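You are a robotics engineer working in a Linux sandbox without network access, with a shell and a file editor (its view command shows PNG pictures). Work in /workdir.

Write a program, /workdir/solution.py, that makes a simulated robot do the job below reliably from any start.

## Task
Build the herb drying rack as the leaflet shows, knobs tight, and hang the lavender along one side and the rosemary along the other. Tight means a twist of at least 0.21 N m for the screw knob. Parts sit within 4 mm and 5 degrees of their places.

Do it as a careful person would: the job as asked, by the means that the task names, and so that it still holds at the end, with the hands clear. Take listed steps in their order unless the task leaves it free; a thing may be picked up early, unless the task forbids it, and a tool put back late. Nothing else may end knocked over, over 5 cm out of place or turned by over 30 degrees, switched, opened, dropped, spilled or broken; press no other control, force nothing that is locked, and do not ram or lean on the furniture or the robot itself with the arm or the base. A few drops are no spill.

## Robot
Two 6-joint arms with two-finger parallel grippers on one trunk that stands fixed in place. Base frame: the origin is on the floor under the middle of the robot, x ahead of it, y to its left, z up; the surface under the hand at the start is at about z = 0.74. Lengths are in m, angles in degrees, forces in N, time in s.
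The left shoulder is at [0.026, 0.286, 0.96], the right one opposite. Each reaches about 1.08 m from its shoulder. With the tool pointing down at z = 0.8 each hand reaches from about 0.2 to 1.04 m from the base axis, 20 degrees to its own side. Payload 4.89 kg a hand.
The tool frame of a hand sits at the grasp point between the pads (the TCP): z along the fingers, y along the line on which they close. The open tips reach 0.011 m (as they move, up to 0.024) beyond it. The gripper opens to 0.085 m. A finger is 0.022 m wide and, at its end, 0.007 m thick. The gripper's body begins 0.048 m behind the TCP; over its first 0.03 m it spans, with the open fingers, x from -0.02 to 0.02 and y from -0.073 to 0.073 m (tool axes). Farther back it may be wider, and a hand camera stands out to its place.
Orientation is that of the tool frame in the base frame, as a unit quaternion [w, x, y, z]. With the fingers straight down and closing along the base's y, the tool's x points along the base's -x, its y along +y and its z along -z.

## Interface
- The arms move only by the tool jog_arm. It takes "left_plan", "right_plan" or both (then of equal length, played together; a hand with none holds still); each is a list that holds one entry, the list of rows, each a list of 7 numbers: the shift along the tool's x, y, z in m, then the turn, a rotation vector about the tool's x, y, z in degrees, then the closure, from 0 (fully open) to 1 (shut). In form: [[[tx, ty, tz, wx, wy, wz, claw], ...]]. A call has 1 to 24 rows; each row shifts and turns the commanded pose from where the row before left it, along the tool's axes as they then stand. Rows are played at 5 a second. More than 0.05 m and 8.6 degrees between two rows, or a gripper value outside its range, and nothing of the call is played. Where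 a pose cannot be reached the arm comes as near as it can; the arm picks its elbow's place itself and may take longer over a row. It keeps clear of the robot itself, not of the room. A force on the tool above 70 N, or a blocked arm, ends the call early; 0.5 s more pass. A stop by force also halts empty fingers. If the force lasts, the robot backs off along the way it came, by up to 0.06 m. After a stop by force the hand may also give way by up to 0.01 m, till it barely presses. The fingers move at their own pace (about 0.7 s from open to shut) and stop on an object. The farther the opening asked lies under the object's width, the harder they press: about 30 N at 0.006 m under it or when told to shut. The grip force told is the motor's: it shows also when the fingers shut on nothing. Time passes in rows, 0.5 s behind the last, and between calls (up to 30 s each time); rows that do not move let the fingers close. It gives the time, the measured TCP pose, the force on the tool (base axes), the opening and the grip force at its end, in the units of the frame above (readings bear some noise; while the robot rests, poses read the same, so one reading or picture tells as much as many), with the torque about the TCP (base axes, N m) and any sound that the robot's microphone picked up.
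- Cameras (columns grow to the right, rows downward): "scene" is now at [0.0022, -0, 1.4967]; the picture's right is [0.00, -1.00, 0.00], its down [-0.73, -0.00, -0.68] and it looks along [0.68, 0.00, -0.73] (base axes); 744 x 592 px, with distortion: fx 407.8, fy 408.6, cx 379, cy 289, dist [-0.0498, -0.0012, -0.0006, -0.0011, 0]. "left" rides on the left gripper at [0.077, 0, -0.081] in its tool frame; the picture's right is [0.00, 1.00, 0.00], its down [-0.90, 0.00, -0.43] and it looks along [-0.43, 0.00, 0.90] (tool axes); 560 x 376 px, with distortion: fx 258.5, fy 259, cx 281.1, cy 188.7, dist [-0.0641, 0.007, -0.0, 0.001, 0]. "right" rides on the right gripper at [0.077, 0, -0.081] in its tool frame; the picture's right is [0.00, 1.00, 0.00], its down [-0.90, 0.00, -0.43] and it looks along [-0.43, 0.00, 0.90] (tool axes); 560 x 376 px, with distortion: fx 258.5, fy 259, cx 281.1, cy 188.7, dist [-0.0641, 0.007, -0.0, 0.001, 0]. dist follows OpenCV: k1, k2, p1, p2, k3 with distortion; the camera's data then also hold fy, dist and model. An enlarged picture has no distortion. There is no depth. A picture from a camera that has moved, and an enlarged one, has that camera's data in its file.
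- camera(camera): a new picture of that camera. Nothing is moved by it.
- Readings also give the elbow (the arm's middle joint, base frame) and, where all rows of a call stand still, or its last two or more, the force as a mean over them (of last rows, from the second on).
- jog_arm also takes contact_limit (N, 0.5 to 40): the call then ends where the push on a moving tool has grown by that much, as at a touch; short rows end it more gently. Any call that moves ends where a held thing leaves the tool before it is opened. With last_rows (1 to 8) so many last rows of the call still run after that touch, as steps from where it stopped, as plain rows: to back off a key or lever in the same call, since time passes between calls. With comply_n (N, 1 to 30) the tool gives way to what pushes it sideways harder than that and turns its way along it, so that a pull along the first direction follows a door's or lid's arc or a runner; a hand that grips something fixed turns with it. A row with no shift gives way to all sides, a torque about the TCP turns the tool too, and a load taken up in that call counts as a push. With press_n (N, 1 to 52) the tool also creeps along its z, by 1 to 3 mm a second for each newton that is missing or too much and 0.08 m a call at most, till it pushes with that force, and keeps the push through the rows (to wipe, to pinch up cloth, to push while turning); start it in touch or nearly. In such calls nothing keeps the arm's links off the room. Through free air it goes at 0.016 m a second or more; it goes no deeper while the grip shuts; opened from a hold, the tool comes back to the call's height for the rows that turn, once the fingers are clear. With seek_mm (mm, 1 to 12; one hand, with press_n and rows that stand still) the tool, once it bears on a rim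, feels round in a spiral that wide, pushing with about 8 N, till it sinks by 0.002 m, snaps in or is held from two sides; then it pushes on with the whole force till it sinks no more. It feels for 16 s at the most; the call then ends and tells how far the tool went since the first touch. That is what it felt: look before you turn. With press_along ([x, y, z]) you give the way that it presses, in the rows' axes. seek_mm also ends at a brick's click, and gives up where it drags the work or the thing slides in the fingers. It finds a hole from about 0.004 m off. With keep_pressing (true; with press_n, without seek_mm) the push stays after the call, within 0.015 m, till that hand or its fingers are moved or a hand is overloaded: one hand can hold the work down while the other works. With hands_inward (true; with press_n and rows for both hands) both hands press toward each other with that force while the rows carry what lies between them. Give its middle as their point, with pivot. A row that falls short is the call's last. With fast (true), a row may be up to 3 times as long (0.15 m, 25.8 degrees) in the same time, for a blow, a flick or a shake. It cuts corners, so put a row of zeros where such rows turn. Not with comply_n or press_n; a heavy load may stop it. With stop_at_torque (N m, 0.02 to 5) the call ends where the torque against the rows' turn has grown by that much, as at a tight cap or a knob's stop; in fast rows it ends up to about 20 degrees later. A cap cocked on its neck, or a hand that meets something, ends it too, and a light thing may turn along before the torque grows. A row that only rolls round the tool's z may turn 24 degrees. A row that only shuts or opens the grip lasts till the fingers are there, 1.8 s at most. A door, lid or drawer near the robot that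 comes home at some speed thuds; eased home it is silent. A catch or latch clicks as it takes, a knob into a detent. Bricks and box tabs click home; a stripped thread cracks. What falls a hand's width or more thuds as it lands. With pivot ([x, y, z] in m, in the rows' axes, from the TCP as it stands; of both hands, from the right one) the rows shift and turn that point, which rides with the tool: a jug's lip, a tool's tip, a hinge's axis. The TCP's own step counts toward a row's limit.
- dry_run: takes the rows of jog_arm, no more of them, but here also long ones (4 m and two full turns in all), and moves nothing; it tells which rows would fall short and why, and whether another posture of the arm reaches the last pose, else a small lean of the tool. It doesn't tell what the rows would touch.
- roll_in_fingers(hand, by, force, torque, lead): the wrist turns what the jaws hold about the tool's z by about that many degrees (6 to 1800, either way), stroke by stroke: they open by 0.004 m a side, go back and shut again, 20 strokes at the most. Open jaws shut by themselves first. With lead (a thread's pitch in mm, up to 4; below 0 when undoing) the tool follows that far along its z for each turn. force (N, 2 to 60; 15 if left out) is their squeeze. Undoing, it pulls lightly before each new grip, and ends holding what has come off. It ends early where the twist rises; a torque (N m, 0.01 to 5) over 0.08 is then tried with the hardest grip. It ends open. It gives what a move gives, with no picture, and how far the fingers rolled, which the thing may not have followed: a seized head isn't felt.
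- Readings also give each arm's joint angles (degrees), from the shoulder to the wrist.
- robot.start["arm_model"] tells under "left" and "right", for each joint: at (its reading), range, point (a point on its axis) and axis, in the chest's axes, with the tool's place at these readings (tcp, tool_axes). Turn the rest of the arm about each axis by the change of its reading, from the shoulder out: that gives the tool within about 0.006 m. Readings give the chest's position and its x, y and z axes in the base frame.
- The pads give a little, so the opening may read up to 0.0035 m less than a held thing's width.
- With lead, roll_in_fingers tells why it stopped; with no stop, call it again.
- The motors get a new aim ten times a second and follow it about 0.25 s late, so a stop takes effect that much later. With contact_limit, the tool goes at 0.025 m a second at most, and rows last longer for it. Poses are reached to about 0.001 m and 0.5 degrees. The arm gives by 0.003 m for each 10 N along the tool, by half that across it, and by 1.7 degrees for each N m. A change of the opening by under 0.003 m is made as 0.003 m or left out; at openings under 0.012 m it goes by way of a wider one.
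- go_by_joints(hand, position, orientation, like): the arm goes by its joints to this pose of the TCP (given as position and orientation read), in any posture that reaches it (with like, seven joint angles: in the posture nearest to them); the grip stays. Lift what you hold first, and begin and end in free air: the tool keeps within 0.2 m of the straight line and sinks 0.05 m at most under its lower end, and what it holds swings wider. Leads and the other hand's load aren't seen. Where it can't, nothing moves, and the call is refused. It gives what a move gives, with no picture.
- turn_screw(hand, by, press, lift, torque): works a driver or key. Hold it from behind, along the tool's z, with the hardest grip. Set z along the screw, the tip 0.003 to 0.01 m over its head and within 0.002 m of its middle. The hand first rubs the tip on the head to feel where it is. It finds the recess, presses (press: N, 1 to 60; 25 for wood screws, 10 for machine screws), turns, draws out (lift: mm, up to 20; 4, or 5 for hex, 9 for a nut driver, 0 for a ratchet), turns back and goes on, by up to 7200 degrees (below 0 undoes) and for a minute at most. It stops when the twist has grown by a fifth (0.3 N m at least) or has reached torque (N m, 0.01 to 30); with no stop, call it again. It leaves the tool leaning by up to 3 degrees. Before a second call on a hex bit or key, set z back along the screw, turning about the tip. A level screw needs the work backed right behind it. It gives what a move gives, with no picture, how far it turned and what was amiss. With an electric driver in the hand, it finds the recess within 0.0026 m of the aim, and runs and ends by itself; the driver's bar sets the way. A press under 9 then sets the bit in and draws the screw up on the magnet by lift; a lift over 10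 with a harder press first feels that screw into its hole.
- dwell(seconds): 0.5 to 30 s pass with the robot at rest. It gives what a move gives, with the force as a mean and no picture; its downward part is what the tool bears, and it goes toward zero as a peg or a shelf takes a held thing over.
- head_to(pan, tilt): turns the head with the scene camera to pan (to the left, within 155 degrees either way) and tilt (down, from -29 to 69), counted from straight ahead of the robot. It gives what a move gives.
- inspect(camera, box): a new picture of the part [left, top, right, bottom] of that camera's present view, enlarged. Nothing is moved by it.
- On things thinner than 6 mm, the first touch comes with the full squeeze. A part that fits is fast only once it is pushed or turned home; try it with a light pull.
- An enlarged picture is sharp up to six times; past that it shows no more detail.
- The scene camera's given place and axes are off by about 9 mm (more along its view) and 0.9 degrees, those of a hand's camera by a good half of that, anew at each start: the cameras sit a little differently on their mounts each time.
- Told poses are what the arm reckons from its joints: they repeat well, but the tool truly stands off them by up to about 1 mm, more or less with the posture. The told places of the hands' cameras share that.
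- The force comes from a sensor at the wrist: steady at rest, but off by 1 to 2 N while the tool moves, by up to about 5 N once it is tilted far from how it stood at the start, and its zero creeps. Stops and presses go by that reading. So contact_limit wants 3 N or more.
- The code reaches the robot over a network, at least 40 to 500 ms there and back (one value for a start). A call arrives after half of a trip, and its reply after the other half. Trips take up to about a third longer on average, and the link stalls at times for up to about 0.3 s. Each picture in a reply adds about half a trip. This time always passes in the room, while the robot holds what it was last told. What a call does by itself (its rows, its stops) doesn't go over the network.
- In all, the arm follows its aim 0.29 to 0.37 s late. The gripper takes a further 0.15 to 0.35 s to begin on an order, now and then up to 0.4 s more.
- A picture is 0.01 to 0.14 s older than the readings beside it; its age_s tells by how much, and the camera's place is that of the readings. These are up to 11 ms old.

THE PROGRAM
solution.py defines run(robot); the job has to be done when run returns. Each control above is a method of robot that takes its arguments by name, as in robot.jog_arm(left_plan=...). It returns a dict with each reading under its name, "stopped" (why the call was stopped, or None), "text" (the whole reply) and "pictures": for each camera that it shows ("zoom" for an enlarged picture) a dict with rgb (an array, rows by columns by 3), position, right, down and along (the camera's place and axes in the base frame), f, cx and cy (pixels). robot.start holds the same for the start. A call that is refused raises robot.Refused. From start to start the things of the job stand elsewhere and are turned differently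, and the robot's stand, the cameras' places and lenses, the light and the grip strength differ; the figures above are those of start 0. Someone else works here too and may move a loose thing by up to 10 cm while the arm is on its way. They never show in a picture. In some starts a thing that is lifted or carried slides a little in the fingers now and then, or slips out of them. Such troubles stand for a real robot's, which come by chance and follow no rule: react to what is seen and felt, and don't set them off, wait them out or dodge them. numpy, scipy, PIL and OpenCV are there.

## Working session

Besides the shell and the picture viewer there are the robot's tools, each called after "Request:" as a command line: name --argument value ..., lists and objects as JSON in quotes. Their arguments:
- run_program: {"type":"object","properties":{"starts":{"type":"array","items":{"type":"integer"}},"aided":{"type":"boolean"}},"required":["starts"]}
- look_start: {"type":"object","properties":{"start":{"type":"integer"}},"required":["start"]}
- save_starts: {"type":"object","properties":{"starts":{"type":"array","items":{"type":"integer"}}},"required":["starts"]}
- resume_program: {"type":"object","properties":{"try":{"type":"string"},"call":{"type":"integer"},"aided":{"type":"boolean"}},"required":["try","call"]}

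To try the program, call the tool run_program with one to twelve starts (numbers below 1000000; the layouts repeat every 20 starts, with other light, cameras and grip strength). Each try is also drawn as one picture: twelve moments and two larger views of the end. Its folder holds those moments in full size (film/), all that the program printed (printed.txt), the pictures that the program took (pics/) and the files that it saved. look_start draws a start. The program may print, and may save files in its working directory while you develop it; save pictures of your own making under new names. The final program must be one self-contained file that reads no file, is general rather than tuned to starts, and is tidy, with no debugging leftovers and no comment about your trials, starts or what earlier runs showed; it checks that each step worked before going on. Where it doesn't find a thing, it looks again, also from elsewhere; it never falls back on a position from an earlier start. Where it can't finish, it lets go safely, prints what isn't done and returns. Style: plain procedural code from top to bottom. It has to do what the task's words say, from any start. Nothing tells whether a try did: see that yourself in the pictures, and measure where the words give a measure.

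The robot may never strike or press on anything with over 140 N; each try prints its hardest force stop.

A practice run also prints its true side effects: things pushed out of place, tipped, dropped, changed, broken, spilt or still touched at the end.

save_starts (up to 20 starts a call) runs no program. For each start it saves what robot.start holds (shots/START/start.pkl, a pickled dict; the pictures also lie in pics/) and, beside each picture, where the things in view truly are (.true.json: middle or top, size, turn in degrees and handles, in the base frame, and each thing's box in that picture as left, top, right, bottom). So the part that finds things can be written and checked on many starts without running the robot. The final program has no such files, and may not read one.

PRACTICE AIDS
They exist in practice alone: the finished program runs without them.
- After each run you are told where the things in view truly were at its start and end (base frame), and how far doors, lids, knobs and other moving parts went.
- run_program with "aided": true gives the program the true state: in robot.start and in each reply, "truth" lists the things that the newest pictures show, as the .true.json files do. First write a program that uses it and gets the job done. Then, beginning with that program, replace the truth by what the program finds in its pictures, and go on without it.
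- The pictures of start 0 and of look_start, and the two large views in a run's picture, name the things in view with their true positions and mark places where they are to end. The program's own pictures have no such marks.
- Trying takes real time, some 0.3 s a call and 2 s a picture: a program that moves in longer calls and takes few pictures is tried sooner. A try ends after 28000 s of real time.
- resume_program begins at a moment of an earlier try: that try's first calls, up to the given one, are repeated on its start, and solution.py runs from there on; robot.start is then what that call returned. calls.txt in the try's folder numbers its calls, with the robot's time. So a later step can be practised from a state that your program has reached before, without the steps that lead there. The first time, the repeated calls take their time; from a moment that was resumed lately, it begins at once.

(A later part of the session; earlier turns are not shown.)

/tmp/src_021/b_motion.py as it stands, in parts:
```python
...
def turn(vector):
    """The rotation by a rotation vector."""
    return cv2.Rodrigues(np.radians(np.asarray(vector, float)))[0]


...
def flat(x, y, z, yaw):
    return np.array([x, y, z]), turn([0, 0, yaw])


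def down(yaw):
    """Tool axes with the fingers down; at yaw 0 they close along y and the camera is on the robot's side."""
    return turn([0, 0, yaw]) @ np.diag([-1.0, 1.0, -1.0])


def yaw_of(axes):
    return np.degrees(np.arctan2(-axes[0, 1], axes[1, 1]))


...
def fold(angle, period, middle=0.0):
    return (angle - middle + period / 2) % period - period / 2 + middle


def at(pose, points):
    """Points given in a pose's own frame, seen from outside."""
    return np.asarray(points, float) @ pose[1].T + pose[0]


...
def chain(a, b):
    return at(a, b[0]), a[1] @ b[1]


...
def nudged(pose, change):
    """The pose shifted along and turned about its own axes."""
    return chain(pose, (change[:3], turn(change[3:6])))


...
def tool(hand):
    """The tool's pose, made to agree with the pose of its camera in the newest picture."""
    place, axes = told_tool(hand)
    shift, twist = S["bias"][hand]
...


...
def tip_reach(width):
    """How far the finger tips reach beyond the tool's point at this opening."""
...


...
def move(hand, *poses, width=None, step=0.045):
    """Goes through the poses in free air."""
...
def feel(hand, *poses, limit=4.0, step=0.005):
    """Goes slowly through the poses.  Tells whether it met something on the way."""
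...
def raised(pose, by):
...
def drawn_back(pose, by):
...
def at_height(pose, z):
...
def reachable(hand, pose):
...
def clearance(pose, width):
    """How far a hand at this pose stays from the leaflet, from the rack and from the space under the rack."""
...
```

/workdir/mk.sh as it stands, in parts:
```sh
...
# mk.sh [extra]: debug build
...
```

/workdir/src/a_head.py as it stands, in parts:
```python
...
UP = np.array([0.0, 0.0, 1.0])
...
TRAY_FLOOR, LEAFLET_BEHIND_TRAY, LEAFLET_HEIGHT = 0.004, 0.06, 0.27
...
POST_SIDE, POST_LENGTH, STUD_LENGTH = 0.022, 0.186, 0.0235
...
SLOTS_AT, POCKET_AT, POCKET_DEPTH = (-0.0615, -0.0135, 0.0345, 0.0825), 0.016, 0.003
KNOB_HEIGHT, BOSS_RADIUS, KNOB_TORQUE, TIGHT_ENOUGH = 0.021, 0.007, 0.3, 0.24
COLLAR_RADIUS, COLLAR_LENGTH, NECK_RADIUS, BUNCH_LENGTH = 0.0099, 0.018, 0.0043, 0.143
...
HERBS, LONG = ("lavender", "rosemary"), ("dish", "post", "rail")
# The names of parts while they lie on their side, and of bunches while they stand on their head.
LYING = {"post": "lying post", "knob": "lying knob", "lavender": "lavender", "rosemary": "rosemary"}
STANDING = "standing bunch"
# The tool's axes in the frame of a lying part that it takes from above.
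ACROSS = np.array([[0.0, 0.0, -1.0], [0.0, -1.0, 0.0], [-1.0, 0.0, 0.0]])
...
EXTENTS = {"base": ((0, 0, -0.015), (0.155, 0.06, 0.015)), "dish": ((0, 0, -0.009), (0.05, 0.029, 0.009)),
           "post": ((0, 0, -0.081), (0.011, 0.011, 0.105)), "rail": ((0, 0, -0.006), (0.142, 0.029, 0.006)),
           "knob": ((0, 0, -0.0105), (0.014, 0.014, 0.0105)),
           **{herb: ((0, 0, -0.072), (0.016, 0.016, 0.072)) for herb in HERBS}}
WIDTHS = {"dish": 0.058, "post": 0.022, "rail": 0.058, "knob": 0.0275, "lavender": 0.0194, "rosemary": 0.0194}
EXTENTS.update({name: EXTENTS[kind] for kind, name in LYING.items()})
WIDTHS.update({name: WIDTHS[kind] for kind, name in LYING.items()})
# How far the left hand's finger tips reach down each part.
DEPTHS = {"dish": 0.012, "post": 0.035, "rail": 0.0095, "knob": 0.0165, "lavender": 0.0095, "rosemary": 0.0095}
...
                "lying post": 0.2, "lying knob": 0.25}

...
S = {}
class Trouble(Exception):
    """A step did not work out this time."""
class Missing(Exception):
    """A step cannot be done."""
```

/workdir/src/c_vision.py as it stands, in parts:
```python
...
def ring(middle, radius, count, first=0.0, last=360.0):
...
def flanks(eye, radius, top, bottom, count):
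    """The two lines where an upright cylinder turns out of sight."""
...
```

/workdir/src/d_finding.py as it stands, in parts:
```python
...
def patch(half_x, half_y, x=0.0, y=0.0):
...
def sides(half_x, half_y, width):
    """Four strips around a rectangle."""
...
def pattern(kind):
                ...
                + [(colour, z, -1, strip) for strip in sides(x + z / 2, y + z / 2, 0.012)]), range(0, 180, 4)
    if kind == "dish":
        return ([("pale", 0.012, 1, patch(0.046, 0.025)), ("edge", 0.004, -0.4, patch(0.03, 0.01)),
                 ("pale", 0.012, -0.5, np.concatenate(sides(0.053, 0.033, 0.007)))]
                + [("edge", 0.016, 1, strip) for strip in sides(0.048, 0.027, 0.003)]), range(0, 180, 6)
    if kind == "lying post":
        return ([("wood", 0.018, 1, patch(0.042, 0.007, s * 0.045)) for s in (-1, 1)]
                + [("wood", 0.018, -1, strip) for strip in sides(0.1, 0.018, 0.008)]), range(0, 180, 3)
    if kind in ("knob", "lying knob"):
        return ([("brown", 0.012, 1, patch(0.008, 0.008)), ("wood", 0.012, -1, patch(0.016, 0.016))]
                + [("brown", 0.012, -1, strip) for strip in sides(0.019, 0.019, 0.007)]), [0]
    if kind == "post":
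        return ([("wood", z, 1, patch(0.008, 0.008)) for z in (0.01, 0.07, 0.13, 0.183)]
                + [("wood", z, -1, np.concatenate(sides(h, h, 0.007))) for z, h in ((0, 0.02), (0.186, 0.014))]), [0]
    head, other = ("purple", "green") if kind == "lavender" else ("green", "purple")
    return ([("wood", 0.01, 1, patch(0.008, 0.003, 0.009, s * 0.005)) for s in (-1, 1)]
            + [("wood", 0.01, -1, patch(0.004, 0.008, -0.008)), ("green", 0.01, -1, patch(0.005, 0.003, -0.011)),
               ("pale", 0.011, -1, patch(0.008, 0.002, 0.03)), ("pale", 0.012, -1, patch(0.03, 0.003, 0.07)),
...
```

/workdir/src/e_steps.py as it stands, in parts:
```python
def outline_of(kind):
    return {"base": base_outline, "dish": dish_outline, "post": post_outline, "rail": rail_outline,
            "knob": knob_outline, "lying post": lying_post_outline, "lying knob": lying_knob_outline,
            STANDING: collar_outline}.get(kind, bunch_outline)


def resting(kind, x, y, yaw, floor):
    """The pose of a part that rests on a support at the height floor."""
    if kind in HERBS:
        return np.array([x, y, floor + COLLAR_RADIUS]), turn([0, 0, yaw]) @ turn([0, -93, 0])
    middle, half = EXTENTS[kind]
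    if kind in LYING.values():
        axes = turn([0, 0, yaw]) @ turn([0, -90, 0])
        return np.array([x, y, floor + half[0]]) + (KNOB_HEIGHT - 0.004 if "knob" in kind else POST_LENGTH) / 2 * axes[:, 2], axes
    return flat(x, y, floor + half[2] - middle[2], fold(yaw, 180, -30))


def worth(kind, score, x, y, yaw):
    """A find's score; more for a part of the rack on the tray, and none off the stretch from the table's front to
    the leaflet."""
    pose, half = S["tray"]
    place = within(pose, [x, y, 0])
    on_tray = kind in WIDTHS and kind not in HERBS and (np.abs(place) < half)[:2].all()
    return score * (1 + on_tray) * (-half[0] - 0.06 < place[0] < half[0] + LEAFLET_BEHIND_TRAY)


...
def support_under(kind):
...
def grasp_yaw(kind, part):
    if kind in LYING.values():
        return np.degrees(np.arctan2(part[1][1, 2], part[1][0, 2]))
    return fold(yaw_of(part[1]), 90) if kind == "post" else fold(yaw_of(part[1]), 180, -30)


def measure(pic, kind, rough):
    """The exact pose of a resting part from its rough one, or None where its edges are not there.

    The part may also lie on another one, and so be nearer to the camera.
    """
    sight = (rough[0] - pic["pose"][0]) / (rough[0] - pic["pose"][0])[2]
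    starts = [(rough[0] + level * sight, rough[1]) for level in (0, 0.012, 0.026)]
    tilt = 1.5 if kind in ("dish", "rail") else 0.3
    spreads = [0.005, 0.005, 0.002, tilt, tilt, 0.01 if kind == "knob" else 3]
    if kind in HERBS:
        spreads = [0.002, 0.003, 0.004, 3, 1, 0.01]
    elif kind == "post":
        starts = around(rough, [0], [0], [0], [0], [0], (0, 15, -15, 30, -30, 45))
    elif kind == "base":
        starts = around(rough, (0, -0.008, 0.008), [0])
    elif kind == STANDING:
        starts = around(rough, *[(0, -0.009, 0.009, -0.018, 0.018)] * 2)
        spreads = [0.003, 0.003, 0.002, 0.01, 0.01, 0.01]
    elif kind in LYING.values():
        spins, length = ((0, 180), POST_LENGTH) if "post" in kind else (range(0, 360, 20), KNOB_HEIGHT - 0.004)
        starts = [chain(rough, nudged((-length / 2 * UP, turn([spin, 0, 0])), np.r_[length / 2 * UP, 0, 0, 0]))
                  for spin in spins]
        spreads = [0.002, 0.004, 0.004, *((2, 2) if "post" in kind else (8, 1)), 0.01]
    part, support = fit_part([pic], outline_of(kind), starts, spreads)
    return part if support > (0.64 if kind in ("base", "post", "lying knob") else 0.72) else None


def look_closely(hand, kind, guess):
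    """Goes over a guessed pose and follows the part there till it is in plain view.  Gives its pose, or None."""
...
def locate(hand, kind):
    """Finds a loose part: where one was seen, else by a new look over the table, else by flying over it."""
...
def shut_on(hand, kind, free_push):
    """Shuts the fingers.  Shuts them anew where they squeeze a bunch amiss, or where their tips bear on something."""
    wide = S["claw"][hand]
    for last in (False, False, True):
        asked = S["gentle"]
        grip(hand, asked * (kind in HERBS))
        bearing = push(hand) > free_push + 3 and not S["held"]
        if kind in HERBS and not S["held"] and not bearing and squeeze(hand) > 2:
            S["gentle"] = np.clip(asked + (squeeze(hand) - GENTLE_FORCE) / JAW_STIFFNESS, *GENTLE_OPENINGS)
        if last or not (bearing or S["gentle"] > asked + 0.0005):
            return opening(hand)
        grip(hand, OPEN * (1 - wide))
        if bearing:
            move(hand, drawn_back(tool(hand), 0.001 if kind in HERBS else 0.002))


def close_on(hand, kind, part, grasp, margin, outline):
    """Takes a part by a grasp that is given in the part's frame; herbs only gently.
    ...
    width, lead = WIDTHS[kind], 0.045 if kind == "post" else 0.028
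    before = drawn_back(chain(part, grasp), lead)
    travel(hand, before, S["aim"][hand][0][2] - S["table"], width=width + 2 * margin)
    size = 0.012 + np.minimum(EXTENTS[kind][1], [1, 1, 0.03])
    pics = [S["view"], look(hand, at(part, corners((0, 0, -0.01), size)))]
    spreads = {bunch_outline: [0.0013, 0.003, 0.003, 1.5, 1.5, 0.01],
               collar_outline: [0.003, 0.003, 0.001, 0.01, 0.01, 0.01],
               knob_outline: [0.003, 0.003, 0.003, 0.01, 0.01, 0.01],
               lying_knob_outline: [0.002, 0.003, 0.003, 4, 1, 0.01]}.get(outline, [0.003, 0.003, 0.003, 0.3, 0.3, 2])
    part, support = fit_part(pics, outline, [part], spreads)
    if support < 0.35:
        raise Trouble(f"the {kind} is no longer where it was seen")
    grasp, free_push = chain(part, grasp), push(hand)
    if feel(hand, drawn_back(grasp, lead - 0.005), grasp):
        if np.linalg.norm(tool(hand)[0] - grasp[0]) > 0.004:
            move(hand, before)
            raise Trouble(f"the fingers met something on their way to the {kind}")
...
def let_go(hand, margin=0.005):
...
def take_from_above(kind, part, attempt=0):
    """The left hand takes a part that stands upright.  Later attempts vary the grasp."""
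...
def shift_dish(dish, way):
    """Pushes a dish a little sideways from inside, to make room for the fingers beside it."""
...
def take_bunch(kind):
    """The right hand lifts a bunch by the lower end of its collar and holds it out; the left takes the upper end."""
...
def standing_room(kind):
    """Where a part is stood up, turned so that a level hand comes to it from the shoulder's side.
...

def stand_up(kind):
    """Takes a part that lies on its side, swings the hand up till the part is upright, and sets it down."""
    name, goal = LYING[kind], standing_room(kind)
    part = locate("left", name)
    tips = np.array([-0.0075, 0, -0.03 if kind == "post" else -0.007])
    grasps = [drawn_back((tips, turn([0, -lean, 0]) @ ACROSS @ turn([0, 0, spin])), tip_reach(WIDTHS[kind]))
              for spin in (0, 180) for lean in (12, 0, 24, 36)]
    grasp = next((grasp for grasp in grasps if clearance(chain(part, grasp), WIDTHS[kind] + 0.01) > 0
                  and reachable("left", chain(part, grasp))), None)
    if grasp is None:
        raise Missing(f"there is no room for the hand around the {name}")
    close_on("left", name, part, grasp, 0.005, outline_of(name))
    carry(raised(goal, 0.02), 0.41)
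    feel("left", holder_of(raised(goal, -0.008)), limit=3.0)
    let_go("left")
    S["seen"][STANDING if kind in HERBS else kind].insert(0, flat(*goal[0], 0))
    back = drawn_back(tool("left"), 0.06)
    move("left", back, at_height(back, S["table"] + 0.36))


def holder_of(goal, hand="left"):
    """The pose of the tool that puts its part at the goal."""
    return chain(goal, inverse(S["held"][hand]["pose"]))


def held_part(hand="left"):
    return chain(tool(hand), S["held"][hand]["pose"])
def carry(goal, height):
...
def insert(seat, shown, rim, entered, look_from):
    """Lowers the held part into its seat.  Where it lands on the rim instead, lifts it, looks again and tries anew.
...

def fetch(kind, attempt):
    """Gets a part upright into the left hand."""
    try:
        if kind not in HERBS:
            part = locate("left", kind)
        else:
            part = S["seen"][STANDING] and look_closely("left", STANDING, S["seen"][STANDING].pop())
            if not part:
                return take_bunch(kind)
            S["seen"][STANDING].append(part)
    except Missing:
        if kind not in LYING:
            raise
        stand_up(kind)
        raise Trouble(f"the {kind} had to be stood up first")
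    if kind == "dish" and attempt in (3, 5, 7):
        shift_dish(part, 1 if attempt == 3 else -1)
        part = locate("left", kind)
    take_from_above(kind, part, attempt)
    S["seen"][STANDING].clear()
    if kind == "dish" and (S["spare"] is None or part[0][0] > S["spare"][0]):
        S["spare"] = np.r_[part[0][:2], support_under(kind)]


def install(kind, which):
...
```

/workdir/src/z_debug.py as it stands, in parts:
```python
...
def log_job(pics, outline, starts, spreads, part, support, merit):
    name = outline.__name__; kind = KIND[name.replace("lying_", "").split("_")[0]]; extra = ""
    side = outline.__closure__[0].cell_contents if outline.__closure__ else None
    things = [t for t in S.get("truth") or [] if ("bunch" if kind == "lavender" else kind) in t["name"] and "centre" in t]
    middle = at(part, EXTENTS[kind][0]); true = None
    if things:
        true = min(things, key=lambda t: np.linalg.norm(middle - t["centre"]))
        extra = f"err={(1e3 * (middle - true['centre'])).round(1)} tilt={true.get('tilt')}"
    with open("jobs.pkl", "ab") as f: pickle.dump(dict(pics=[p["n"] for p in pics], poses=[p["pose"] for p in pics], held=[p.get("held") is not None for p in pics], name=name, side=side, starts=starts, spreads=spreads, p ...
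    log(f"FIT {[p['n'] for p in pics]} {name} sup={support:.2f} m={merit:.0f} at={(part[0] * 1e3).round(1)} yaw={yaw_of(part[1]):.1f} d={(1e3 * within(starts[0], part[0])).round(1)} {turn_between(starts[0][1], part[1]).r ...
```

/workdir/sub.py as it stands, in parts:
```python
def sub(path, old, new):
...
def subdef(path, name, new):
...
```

View /tmp/a.png

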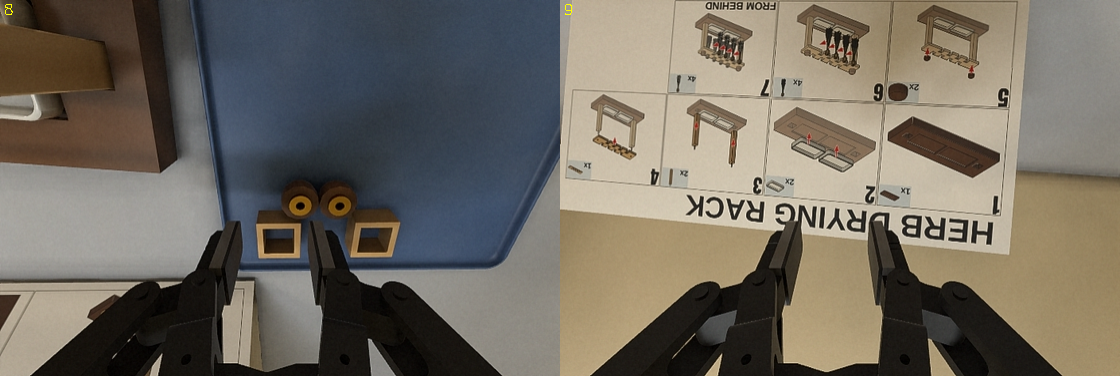

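```bash
cd /workdir && cat > /tmp/e3.py <<'E'
from sub import *
sub('a_head.py', '''STANDING = "standing bunch"
''', '''STANDING, UPTURNED = "standing bunch", "upturned knob"
''')
sub('a_head.py', '''# The names of parts while they lie on their side, and of bunches while they stand on their head.''', '''# The names of parts while they lie on their side, and of those that stand on their head.''')
sub('a_head.py', '''EXTENTS.update({name: EXTENTS[kind] for kind, name in LYING.items()})
WIDTHS.update({name: WIDTHS[kind] for kind, name in LYING.items()})
''', '''EXTENTS.update({name: EXTENTS[kind] for kind, name in LYING.items()}, **{UPTURNED: EXTENTS["knob"]})
WIDTHS.update({name: WIDTHS[kind] for kind, name in LYING.items()}, **{UPTURNED: 2 * BOSS_RADIUS})
''')
sub('a_head.py', '"lying knob": 0.25}', '"lying knob": 0.2}')
subdef('c_vision.py', 'lying_knob_outline', '''def fallen_knob_outline(eye):
    """Seen from below, the foot and the brass boss with its hole.  From the side, the flanks and the near rims."""
    away, foot = np.degrees(np.arctan2(eye[1], eye[0])), BOSS_HEIGHT - KNOB_HEIGHT
    if -eye[2] > np.hypot(eye[0], eye[1]):
        return np.concatenate([ring(foot * UP, 0.0132, 20), ring(-KNOB_HEIGHT * UP, BOSS_RADIUS, 16),
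                               ring(-KNOB_HEIGHT * UP, 0.003, 10)])
    return np.concatenate([flanks(eye, 0.0136, -0.005, foot, 6), flanks(eye, BOSS_RADIUS, foot, -KNOB_HEIGHT, 3),
                           ring(foot * UP, 0.0132, 12, away - 75, away + 75),
                           ring(-KNOB_HEIGHT * UP, BOSS_RADIUS, 8, away - 70, away + 70),
                           ring(-0.0017 * UP, 0.0127, 12, away - 75, away + 75)])
''')
sub('a_head.py', '''KNOB_HEIGHT, BOSS_RADIUS, KNOB_TORQUE, TIGHT_ENOUGH = 0.021, 0.007, 0.3, 0.24''', '''KNOB_HEIGHT, BOSS_HEIGHT, BOSS_RADIUS, KNOB_TORQUE, TIGHT_ENOUGH = 0.021, 0.004, 0.0072, 0.3, 0.24''')
sub('z_debug.py', 'name.replace("lying_", "")', 'name.replace("lying_", "").replace("fallen_", "")')
sub('d_finding.py', '''    if kind in ("knob", "lying knob"):
        return (''', '''    if kind == "lying knob":
        return [("blue", 0.012, -1, patch(0.009, 0.009)), ("brown", 0.012, 1, patch(0.012, 0.012)),
                ("brown", 0.012, -1, np.concatenate(sides(0.019, 0.019, 0.007)))], [0]
    if kind == "knob":
        return (''')
sub('e_steps.py', '''"lying knob": lying_knob_outline,
            STANDING: collar_outline}''', '''"lying knob": fallen_knob_outline,
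            UPTURNED: fallen_knob_outline, STANDING: collar_outline}''')
sub('e_steps.py', '''               lying_knob_outline: [0.002, 0.003, 0.003, 4, 1, 0.01]}''', '''               fallen_knob_outline: [0.002, 0.003, 0.002, 3, 1, 0.01]}''')
sub('e_steps.py', '''    middle, half = EXTENTS[kind]
    if kind in LYING.values():
        axes = turn([0, 0, yaw]) @ turn([0, -90, 0])
        return np.array([x, y, floor + half[0]]) + (KNOB_HEIGHT - 0.004 if "knob" in kind else POST_LENGTH) / 2 * axes[:, 2], axes
''', '''    middle, half = EXTENTS[kind]
    if kind in LYING.values():
        return chain(flat(x, y, floor + half[0], yaw), ((-LENGTHS[kind] / 2, 0, 0), turn([0, -90, 0])))
''')
sub('a_head.py', '''# How far the left hand's finger''', '''LENGTHS = {"lying post": POST_LENGTH, "lying knob": KNOB_HEIGHT - BOSS_HEIGHT}
# How far the left hand's finger''')
sub('e_steps.py', '''        spins, length = ((0, 180), POST_LENGTH) if "post" in kind else (range(0, 360, 20), KNOB_HEIGHT - 0.004)
        starts = [chain(rough, nudged((-length / 2 * UP, turn([spin, 0, 0])), np.r_[length / 2 * UP, 0, 0, 0]))
                  for spin in spins]
        spreads = [0.002, 0.004, 0.004, *((2, 2) if "post" in kind else (8, 1)), 0.01]
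''', '''        middle, knob = at(rough, -LENGTHS[kind] / 2 * UP), kind == "lying knob"
        starts = [resting(kind, *middle[:2], yaw_of(rough[1]) + spin, middle[2] - EXTENTS[kind][1][0])
                  for spin in range(0, 360, 20 if knob else 180)]
        starts += [(middle - 0.014 * UP, down(yaw_of(rough[1])))] * knob
        spreads = [0.003, 0.004, 0.003, 8 if knob else 2, 2, 0.01]
''')
sub('e_steps.py', '''        return np.degrees(np.arctan2(part[1][1, 2], part[1][0, 2]))''', '''        return fold(yaw_of(part[1]) + 180, 360)''')
sub('e_steps.py', '''place[0] < half[0] + LEAFLET_BEHIND_TRAY)''', '''place[0] < half[0] + LEAFLET_BEHIND_TRAY / 2)''')
sub('e_steps.py', '''drawn_back(tool(hand), 0.001 if kind in HERBS else 0.002)''', '''drawn_back(tool(hand), 0.001)''')
subdef('e_steps.py', 'stand_up', '''def stand_up(kind):
    """Takes a part that lies on its side, swings the hand up till the part is upright, and sets it down.

    A knob that stands on its head is taken by its boss, and comes to lie on its side that way.
    """
    name, goal = LYING[kind], standing_room(kind)
    part = locate("left", name)
    tips, leans = np.array([-0.0075, 0, -0.03 if kind == "post" else -0.007]), (12, 0, 24, 36)
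    becomes = STANDING if kind in HERBS else kind
    if part[1][2, 2] < -0.7:
        becomes, name, tips, leans = name, UPTURNED, (BOSS_HEIGHT - KNOB_HEIGHT + 0.001) * UP, (-90,)
        goal = resting(becomes, *goal[0][:2], yaw_of(goal[1]), goal[0][2] - KNOB_HEIGHT)
    grasps = [drawn_back((tips, turn([0, -lean, 0]) @ ACROSS @ turn([0, 0, spin])), tip_reach(WIDTHS[name]))
              for spin in (0, 180) for lean in leans]
    grasp = next((grasp for grasp in grasps if clearance(chain(part, grasp), WIDTHS[name] + 0.01) > 0
                  and reachable("left", chain(part, grasp))), None)
    if grasp is None:
        raise Missing(f"there is no room for the hand around the {name}")
    close_on("left", name, part, grasp, 0.004, outline_of(name))
    carry(raised(goal, 0.02), 0.41)
    feel("left", holder_of(raised(goal, -0.008)), limit=3.0)
    let_go("left")
    S["seen"][becomes].insert(0, goal if name == UPTURNED else flat(*goal[0], 0))
    back = drawn_back(tool("left"), 0.06)
    move("left", back, at_height(back, S["table"] + 0.36))
''')
subdef('e_steps.py', 'fetch', '''def fetch(kind, attempt):
    """Gets a part upright into the left hand."""
    try:
        if kind not in HERBS:
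            part = locate("left", kind)
        else:
            part = S["seen"][STANDING] and look_closely("left", STANDING, S["seen"][STANDING].pop())
            if not part:
                return take_bunch(kind)
            S["seen"][STANDING].append(part)
    except Missing:
        if kind not in LYING:
            raise
        if stand_up(kind) == UPTURNED:
            stand_up(kind)
        raise Trouble(f"the {kind} had to be stood up first")
    if kind == "dish" and attempt in (3, 5, 7):
        shift_dish(part, 1 if attempt == 3 else -1)
        part = locate("left", kind)
    take_from_above(kind, part, attempt)
    S["seen"][STANDING].clear()
    if kind == "dish" and (S["spare"] is None or part[0][0] > S["spare"][0]):
        S["spare"] = np.r_[part[0][:2], support_under(kind)]
''')
sub('e_steps.py', '''    move("left", back, at_height(back, S["table"] + 0.36))
''', '''    move("left", back, at_height(back, S["table"] + 0.36))
    return name
''')
sub('e_steps.py', '''    A knob that stands on its head is taken by its boss, and comes to lie on its side that way.
''', '''    A knob that stands on its head is taken by its boss, and comes to lie on its side.  Gives what it was taken as.
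''')
E
python3 /tmp/e3.py; ./mk.sh x_exp.py; grep -n "fell short" -B3 runs/027_start70/log.txt | cut -c1-140 | head -8; cd dev; cp ../runs/021_start70/state_rail.pkl ../runs/027_start70/; python3 t25.py 027_start70 "lying knob" rail 8 11 14;  python3 t25.py 021_start72 "lying knob" rail 32 36 | cut -c1-80; python3 t25.py 027_start70 "lying knob" rail 8 11 >/dev/null
```

```text
96-spot lying knob [[0.257, 0.87, 0.405, 0.0], [0.232, 0.883, 0.357, 0.0], [0.205, 0.885, 0.447, 0.0], [0.409, 0.82, -0.61, 0.0], [0.192, 0.
97-  t=314 l p=[ 789.5  411.2 1019.6] z=[-0.3  0.5] yaw=-165.5 F=[0.5, -0.6, -0.8] T=[0.11 0.09 0.01] w=37.6 g=0  
98-  t=315 l p=[ 789.5  411.3 1019.9] z=[-0.3  0.5] yaw=-165.3 F=[-0.2, -0.6, -0.5] T=[ 0.1  -0.01  0.  ] w=37.6 g=0  ['left hand out of rea
99:TROUBLE the left hand fell short of its goal
--
160-  t=405 r p=[ 399.8 -499.7 1148.2] z=[-0.   0.2] yaw=-0.3 F=[-1.2, -0.8, 0.0] T=[ 0.09 -0.15  0.  ] w=40.5 g=0  
161-  t=411 l p=[ 799.9  369.4 1018.1] z=[-0.2  0. ] yaw=-166.2 F=[0.3, -0.3, -0.5] T=[0.05 0.03 0.  ] w=37.6 g=0  
162-  t=413 l p=[ 808.3  364.7 1015.5] z=[-0.1  0. ] yaw=-169.2 F=[-0.2, -0.1, -0.5] T=[ 0.02 -0.01  0.  ] w=37.6 g=0  ['left hand out of re
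8 [866.3 409.3 746.1] yaw -180 sup 0.98 merit 12.8
8 [865.7 380.8 746.6] yaw 180 sup 0.89 merit 9.3
11 [867.  409.2 748.8] yaw 180 sup 0.96 merit 15.3
11 [981.6 222.  760.7] yaw -178 sup 0.7 merit 2.2
14 [866.6 409.7 748.4] yaw -180 sup 1.0 merit 16.7
14 [990.4 218.8 757.6] yaw 37 sup 0.62 merit 2.0
32 [729.9 241.2 742.8] yaw -180 sup 0.65 merit 1.0
32 [768.1 234.1 752.7] yaw 16 sup 0.74 merit 4.7
36 [729.8 242.  740.8] yaw -180 sup 0.57 merit -2.5
36 [765.7 238.9 758.4] yaw 18 sup 0.86 merit 8.6
```

View /tmp/a.png

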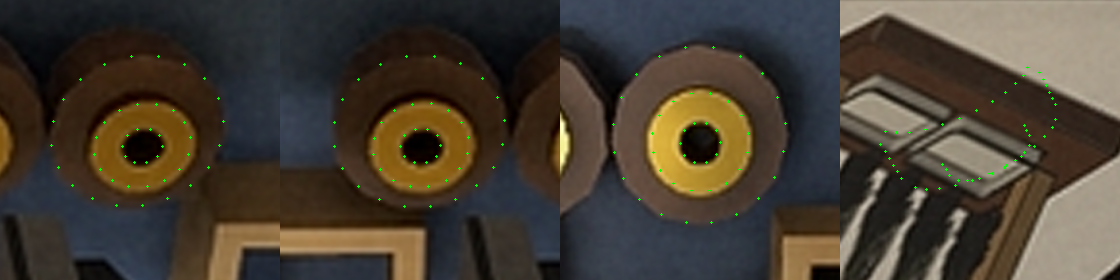

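```bash
cd /workdir; cat mk.sh; wc -l src/*; cat src/a_head.py
```

```text
#!/bin/bash
# mk.sh [extra]: debug build
cd /workdir/src; cat a_head.py b_motion.py c_vision.py d_finding.py e_steps.py z_debug.py ${1:+x_head.py} $1 > ../solution.py; python3 -m py_compile ../solution.py
   81 src/a_head.py
  221 src/b_motion.py
  342 src/c_vision.py
  129 src/d_finding.py
  870 src/e_steps.py
   17 src/x_exp.py
   23 src/x_head.py
   41 src/z_debug.py
 1724 total
"""Builds the herb drying rack and hangs the herbs on it.

The left hand builds the rack.  The right hand lifts each bunch by the lower end of its collar, and the left hand
takes it over by the upper end and hangs it.  Parts are found by their colour, then measured by fitting their edges.
Lengths are in m and angles in degrees.  Heights of parts count from the part's own top unless a name says otherwise.
"""
import re

import cv2
import numpy as np
from scipy.optimize import least_squares
from scipy.spatial.transform import Rotation

# The robot.
HANDS = ("left", "right")
OPEN = 0.085
UP = np.array([0.0, 0.0, 1.0])
SHOULDERS = {"left": np.array([0.06, 0.42, 0.96]), "right": np.array([0.06, -0.42, 0.96])}
WRIST, WRIST_REACH, RACK_REACH = 0.24, 0.905, 0.85
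CAMERA_PLACE = np.array([0.077, 0.0, -0.0812])
CAMERA_AXES = np.array([[0.0, 1.0, 0.0], [-0.90226, 0.0, -0.4312], [-0.4312, 0.0, 0.90226]])
MOUNT_SPREADS = [0.004, 0.004, 0.004, 0.4, 0.4, 0.4]
# Balls that cover the gripper's body, the wrist and the camera: x, y, z in the tool's frame, and the radius.
HAND_BALLS = [(0, -0.036, -0.06, 0.028), (0, 0.036, -0.06, 0.028), (0, 0, -0.1, 0.043), (0, 0, -0.15, 0.045),
              (0, 0, -0.2, 0.055), (0, 0, -0.25, 0.07), (0.045, 0, -0.11, 0.035), (0.085, 0, -0.1, 0.035)]

# The table's rough height and the stretch of it that is searched, and the parts.
TABLE, TABLE_LOW, TABLE_HIGH = 0.74, (0.3, -0.65), (1.05, 0.8)
TRAY_FLOOR, LEAFLET_BEHIND_TRAY, LEAFLET_HEIGHT = 0.004, 0.06, 0.27
BASE_SIZE = (0.310, 0.120, 0.030)
RECESS_AT, RECESS_DEPTH = 0.055, 0.004
SOCKET_AT, SOCKET_DEPTH = 0.126, 0.0235
DISH_SIZE = (0.100, 0.058, 0.018)
POST_SIDE, POST_LENGTH, STUD_LENGTH = 0.022, 0.186, 0.0235
RAIL_SIZE = (0.284, 0.058, 0.012)
SLOTS_AT, POCKET_AT, POCKET_DEPTH = (-0.0615, -0.0135, 0.0345, 0.0825), 0.016, 0.003
KNOB_HEIGHT, BOSS_HEIGHT, BOSS_RADIUS, KNOB_TORQUE, TIGHT_ENOUGH = 0.021, 0.004, 0.0072, 0.3, 0.24
COLLAR_RADIUS, COLLAR_LENGTH, NECK_RADIUS, BUNCH_LENGTH = 0.0099, 0.018, 0.0043, 0.143
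# The force with which a bunch is held, so that two hands at once do not crush it, and the openings that may be asked
# for that.  Asked for a wider one, the jaws may overlook the collar and drive on to that opening.
GENTLE_FORCE, GENTLE_OPENINGS, JAW_STIFFNESS = 9.0, (0.0143, 0.0156), 4500
HERBS, LONG = ("lavender", "rosemary"), ("dish", "post", "rail")
# The names of parts while they lie on their side, and of those that stand on their head.
LYING = {"post": "lying post", "knob": "lying knob", "lavender": "lavender", "rosemary": "rosemary"}
STANDING, UPTURNED = "standing bunch", "upturned knob"
# The tool's axes in the frame of a lying part that it takes from above.
ACROSS = np.array([[0.0, 0.0, -1.0], [0.0, -1.0, 0.0], [-1.0, 0.0, 0.0]])
# A part that gets this far under its place without a touch has nothing beneath it.
NOT_BORNE = -0.006

# For each kind of part: the middle and the half sizes of its box, and how wide it is between the fingers.
EXTENTS = {"base": ((0, 0, -0.015), (0.155, 0.06, 0.015)), "dish": ((0, 0, -0.009), (0.05, 0.029, 0.009)),
           "post": ((0, 0, -0.081), (0.011, 0.011, 0.105)), "rail": ((0, 0, -0.006), (0.142, 0.029, 0.006)),
           "knob": ((0, 0, -0.0105), (0.014, 0.014, 0.0105)),
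           **{herb: ((0, 0, -0.072), (0.016, 0.016, 0.072)) for herb in HERBS}}
WIDTHS = {"dish": 0.058, "post": 0.022, "rail": 0.058, "knob": 0.0275, "lavender": 0.0194, "rosemary": 0.0194}
EXTENTS.update({name: EXTENTS[kind] for kind, name in LYING.items()}, **{UPTURNED: EXTENTS["knob"]})
WIDTHS.update({name: WIDTHS[kind] for kind, name in LYING.items()}, **{UPTURNED: 2 * BOSS_RADIUS})
LENGTHS = {"lying post": POST_LENGTH, "lying knob": KNOB_HEIGHT - BOSS_HEIGHT}
# How far the left hand's finger tips reach down each part.
DEPTHS = {"dish": 0.012, "post": 0.035, "rail": 0.0095, "knob": 0.0165, "lavender": 0.0095, "rosemary": 0.0095}

# Colours as hue, width of hue, least strength and least brightness; the cell size of views from above.
COLOURS = {"brown": (-38, 22, 0.12, 25), "wood": (-65, 16, 0.22, 45), "green": (-125, 34, 0.12, 0),
           "purple": (72, 28, 0.2, 0), "blue": (133, 30, 0.12, 0)}
CELL = 0.0025
# The least colour score with which a part counts as seen from close by.
LEAST_SCORES = {"base": 0.1, "dish": 0.26, "post": 0.2, "rail": 0.1, "knob": 0.36, "lavender": 0.26, "rosemary": 0.26,
                "lying post": 0.2, "lying knob": 0.2}

# What is known while the program runs: the robot, its last reply, each hand's aim, the cameras' errors, the parts.
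S = {}


class Trouble(Exception):
    """A step did not work out this time."""


class Missing(Exception):
    """A step cannot be done."""
```

```bash
cd /workdir; cat src/b_motion.py
```

```text
# ---------------------------------------------------------------------------------------------------------- geometry
# A pose is a pair: a place and a matrix of axes.

def turn(vector):
    """The rotation by a rotation vector."""
    return cv2.Rodrigues(np.radians(np.asarray(vector, float)))[0]


def turn_between(a, b):
    """The rotation vector, in the axes a, that turns them into the axes b."""
    return Rotation.from_matrix(a.T @ b).as_rotvec(degrees=True)


def flat(x, y, z, yaw):
    return np.array([x, y, z]), turn([0, 0, yaw])


def down(yaw):
    """Tool axes with the fingers down; at yaw 0 they close along y and the camera is on the robot's side."""
    return turn([0, 0, yaw]) @ np.diag([-1.0, 1.0, -1.0])


def yaw_of(axes):
    return np.degrees(np.arctan2(-axes[0, 1], axes[1, 1]))


def lean_of(axes):
    return np.degrees(np.arccos(min(1.0, abs(axes[2, 2]))))


def fold(angle, period, middle=0.0):
    return (angle - middle + period / 2) % period - period / 2 + middle


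def at(pose, points):
    """Points given in a pose's own frame, seen from outside."""
    return np.asarray(points, float) @ pose[1].T + pose[0]


def within(pose, points):
    return (np.asarray(points, float) - pose[0]) @ pose[1]


def chain(a, b):
    return at(a, b[0]), a[1] @ b[1]


def inverse(pose):
    return -pose[0] @ pose[1], pose[1].T


def nudged(pose, change):
    """The pose shifted along and turned about its own axes."""
    return chain(pose, (change[:3], turn(change[3:6])))


def corners(middle, half):
    return np.asarray(middle) + np.array([[a, b, c] for a in (-1, 1) for b in (-1, 1) for c in (-1, 1)]) * half


def gap(a, b):
    """The level distance between two places."""
    return float(np.hypot(a[0] - b[0], a[1] - b[1]))


# ------------------------------------------------------------------------------------------------------------ motion

def told_tool(hand):
    w, x, y, z = S["reply"][hand + "_orientation"]
    return np.array(S["reply"][hand + "_position"]), Rotation.from_quat([x, y, z, w]).as_matrix()


def tool(hand):
    """The tool's pose, made to agree with the pose of its camera in the newest picture."""
    place, axes = told_tool(hand)
    shift, twist = S["bias"][hand]
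    return place + shift, twist @ axes


def opening(hand):
    return S["reply"][hand + "_grip_width"]


def squeeze(hand):
    return S["reply"][hand + "_gripper_force"]


def push(hand):
    """The force against the finger tips."""
    return -np.array(S["reply"][hand + "_wrist_force"]) @ tool(hand)[1][:, 2]


def tip_reach(width):
    """How far the finger tips reach beyond the tool's point at this opening."""
    return np.sqrt(0.0568 ** 2 - (width / 2 - 0.0055) ** 2) - 0.0324


def tilt_and_yaw(axes):
    """A tool's axes as a tilt about a level axis and a yaw that lies inside the wrist's range."""
    pivot = np.cross(-UP, axes[:, 2])
    tilt = pivot / max(np.linalg.norm(pivot), 1e-9) * np.degrees(np.arccos(np.clip(-axes[2, 2], -1, 1)))
    return np.r_[tilt[:2], fold(yaw_of(turn(-tilt) @ axes), 360, -20)]


def rows_through(hand, poses, step):
    """Rows from the hand's aim through the poses."""
    rows, (place, axes) = [], S["aim"][hand]
    for goal in poses:
        first, last = np.r_[place, tilt_and_yaw(axes)], np.r_[goal[0], tilt_and_yaw(goal[1])]
        way = last - first
        count = np.ceil(max(np.linalg.norm(way[:3]) / step, np.linalg.norm(way[3:]) / min(7.0, 400 * step), 1))
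        for x, y, z, tilt_x, tilt_y, yaw in np.linspace(first, last, int(count) + 1)[1:]:
            new = np.array([x, y, z]), turn([tilt_x, tilt_y, 0]) @ down(yaw)
            rows.append([*((new[0] - place) @ axes), *turn_between(axes, new[1])])
            place, axes = new
    return rows


def play(plans, **options):
    """Plays rows of six numbers for one hand or both.  Tells whether they ran to their end."""
    count = max(len(rows) for rows in plans.values())
    for first in range(0, count, 24):
        part = {hand: (rows + [[0.0] * 6] * count)[first:min(count, first + 24)] for hand, rows in plans.items()}
        S["reply"] = S["robot"].jog_arm(**options, **{
            hand + "_plan": [[[float(v) for v in row] + [S["claw"][hand]] for row in rows]]
            for hand, rows in part.items()})
        for hand, rows in part.items():
            aim = S["aim"][hand]
            for row in rows:
                aim = nudged(aim, np.array(row))
            error = np.r_[within(aim, tool(hand)[0]), turn_between(aim[1], tool(hand)[1])]
            lost = S["reply"]["stopped"] or "press_n" in options
            S["aim"][hand] = tool(hand) if lost else nudged(aim, 0.25 * error * (np.abs(rows).max() > 0))
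            log_move(hand, options)  #DBG
        if S["reply"]["stopped"]:
            return False
    return True


def set_opening(hand, width):
    S["claw"][hand] = float(np.clip(1 - width / OPEN, 0, 1))


def move(hand, *poses, width=None, step=0.045):
    """Goes through the poses in free air."""
    if width is not None:
        set_opening(hand, width)
    if not play({hand: rows_through(hand, poses, step) + [[0.0] * 6]}):
        raise Trouble(f"the {hand} hand was stopped: {S['reply']['stopped']}")
    if np.linalg.norm(tool(hand)[0] - poses[-1][0]) > 0.006:
        raise Trouble(f"the {hand} hand fell short of its goal")


def feel(hand, *poses, limit=4.0, step=0.005):
    """Goes slowly through the poses.  Tells whether it met something on the way."""
    return not play({hand: rows_through(hand, poses, step)}, contact_limit=limit)


def grip(hand, width):
    set_opening(hand, width)
    play({hand: [[0.0] * 6]})
    return opening(hand)


def raised(pose, by):
    return pose[0] + by * UP, pose[1]


def drawn_back(pose, by):
    return pose[0] - by * pose[1][:, 2], pose[1]


def at_height(pose, z):
    return np.array([pose[0][0], pose[0][1], z]), pose[1]


def reachable(hand, pose):
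    return np.linalg.norm(pose[0] - WRIST * pose[1][:, 2] - SHOULDERS[hand]) < WRIST_REACH


def leaned(hand, pose):
    """The pose, leaned outward as far as the arm needs in order to reach it."""
    out = (pose[0] - SHOULDERS[hand]) * [1, 1, 0]
    for angle in range(40):
        axes = turn(angle * np.cross(out, UP) / np.linalg.norm(out)) @ pose[1]
        if reachable(hand, (pose[0], axes)):
            return pose[0], axes
    raise Trouble(f"a place is out of the {hand} arm's reach")


def clearance(pose, width):
    """How far a hand at this pose stays from the leaflet, from the rack and from the space under the rack."""
    balls = np.array(HAND_BALLS + [(0, s * (width / 2 + out), z, radius) for s in (-1, 1) for out, z, radius in (
        (0.002, tip_reach(width) - 0.011, 0.01), (0.012, -0.025, 0.016))])
    places, (tray, half) = at(pose, balls[:, :3]), S["tray"]
    room = [np.maximum(half[0] + LEAFLET_BEHIND_TRAY - within(tray, places)[:, 0],
                       places[:, 2] - S["table"] - LEAFLET_HEIGHT)]
    for kind, part in [(kind, part) for (kind, _), part in S["placed"].items()] + [("base", S["base"])] * bool(S["base"]):
        middle, half = EXTENTS[kind]
        local = within(part, places) - middle
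        room.append(np.linalg.norm(np.maximum(np.c_[np.abs(local[:, :2]), local[:, 2]] - half, 0), axis=1))
    return (np.array(room) - balls[:, 3]).min()


def travel(hand, goal, height, width=None):
    """Goes up, across at no less than the height over the table, and down to the goal."""
    z = S["table"] + height
    poses = [at_height(pose, z) for pose in (S["aim"][hand], goal) if pose[0][2] < z - 0.002]
    move(hand, *[leaned(hand, pose) for pose in poses + [goal]], width=width)


def park(*hands):
    """Takes the hands up and aside, out of the scene camera's view."""
    plans = {}
    for hand in hands:
        goal = np.array([0.4, 0.5 * np.sign(SHOULDERS[hand][1]), S["table"] + 0.41]), down(0)
        start = at_height(S["aim"][hand], max(S["aim"][hand][0][2], S["table"] + 0.3))
        plans[hand] = rows_through(hand, [leaned(hand, start), goal], 0.045) + [[0.0] * 6]
    play(plans)
```

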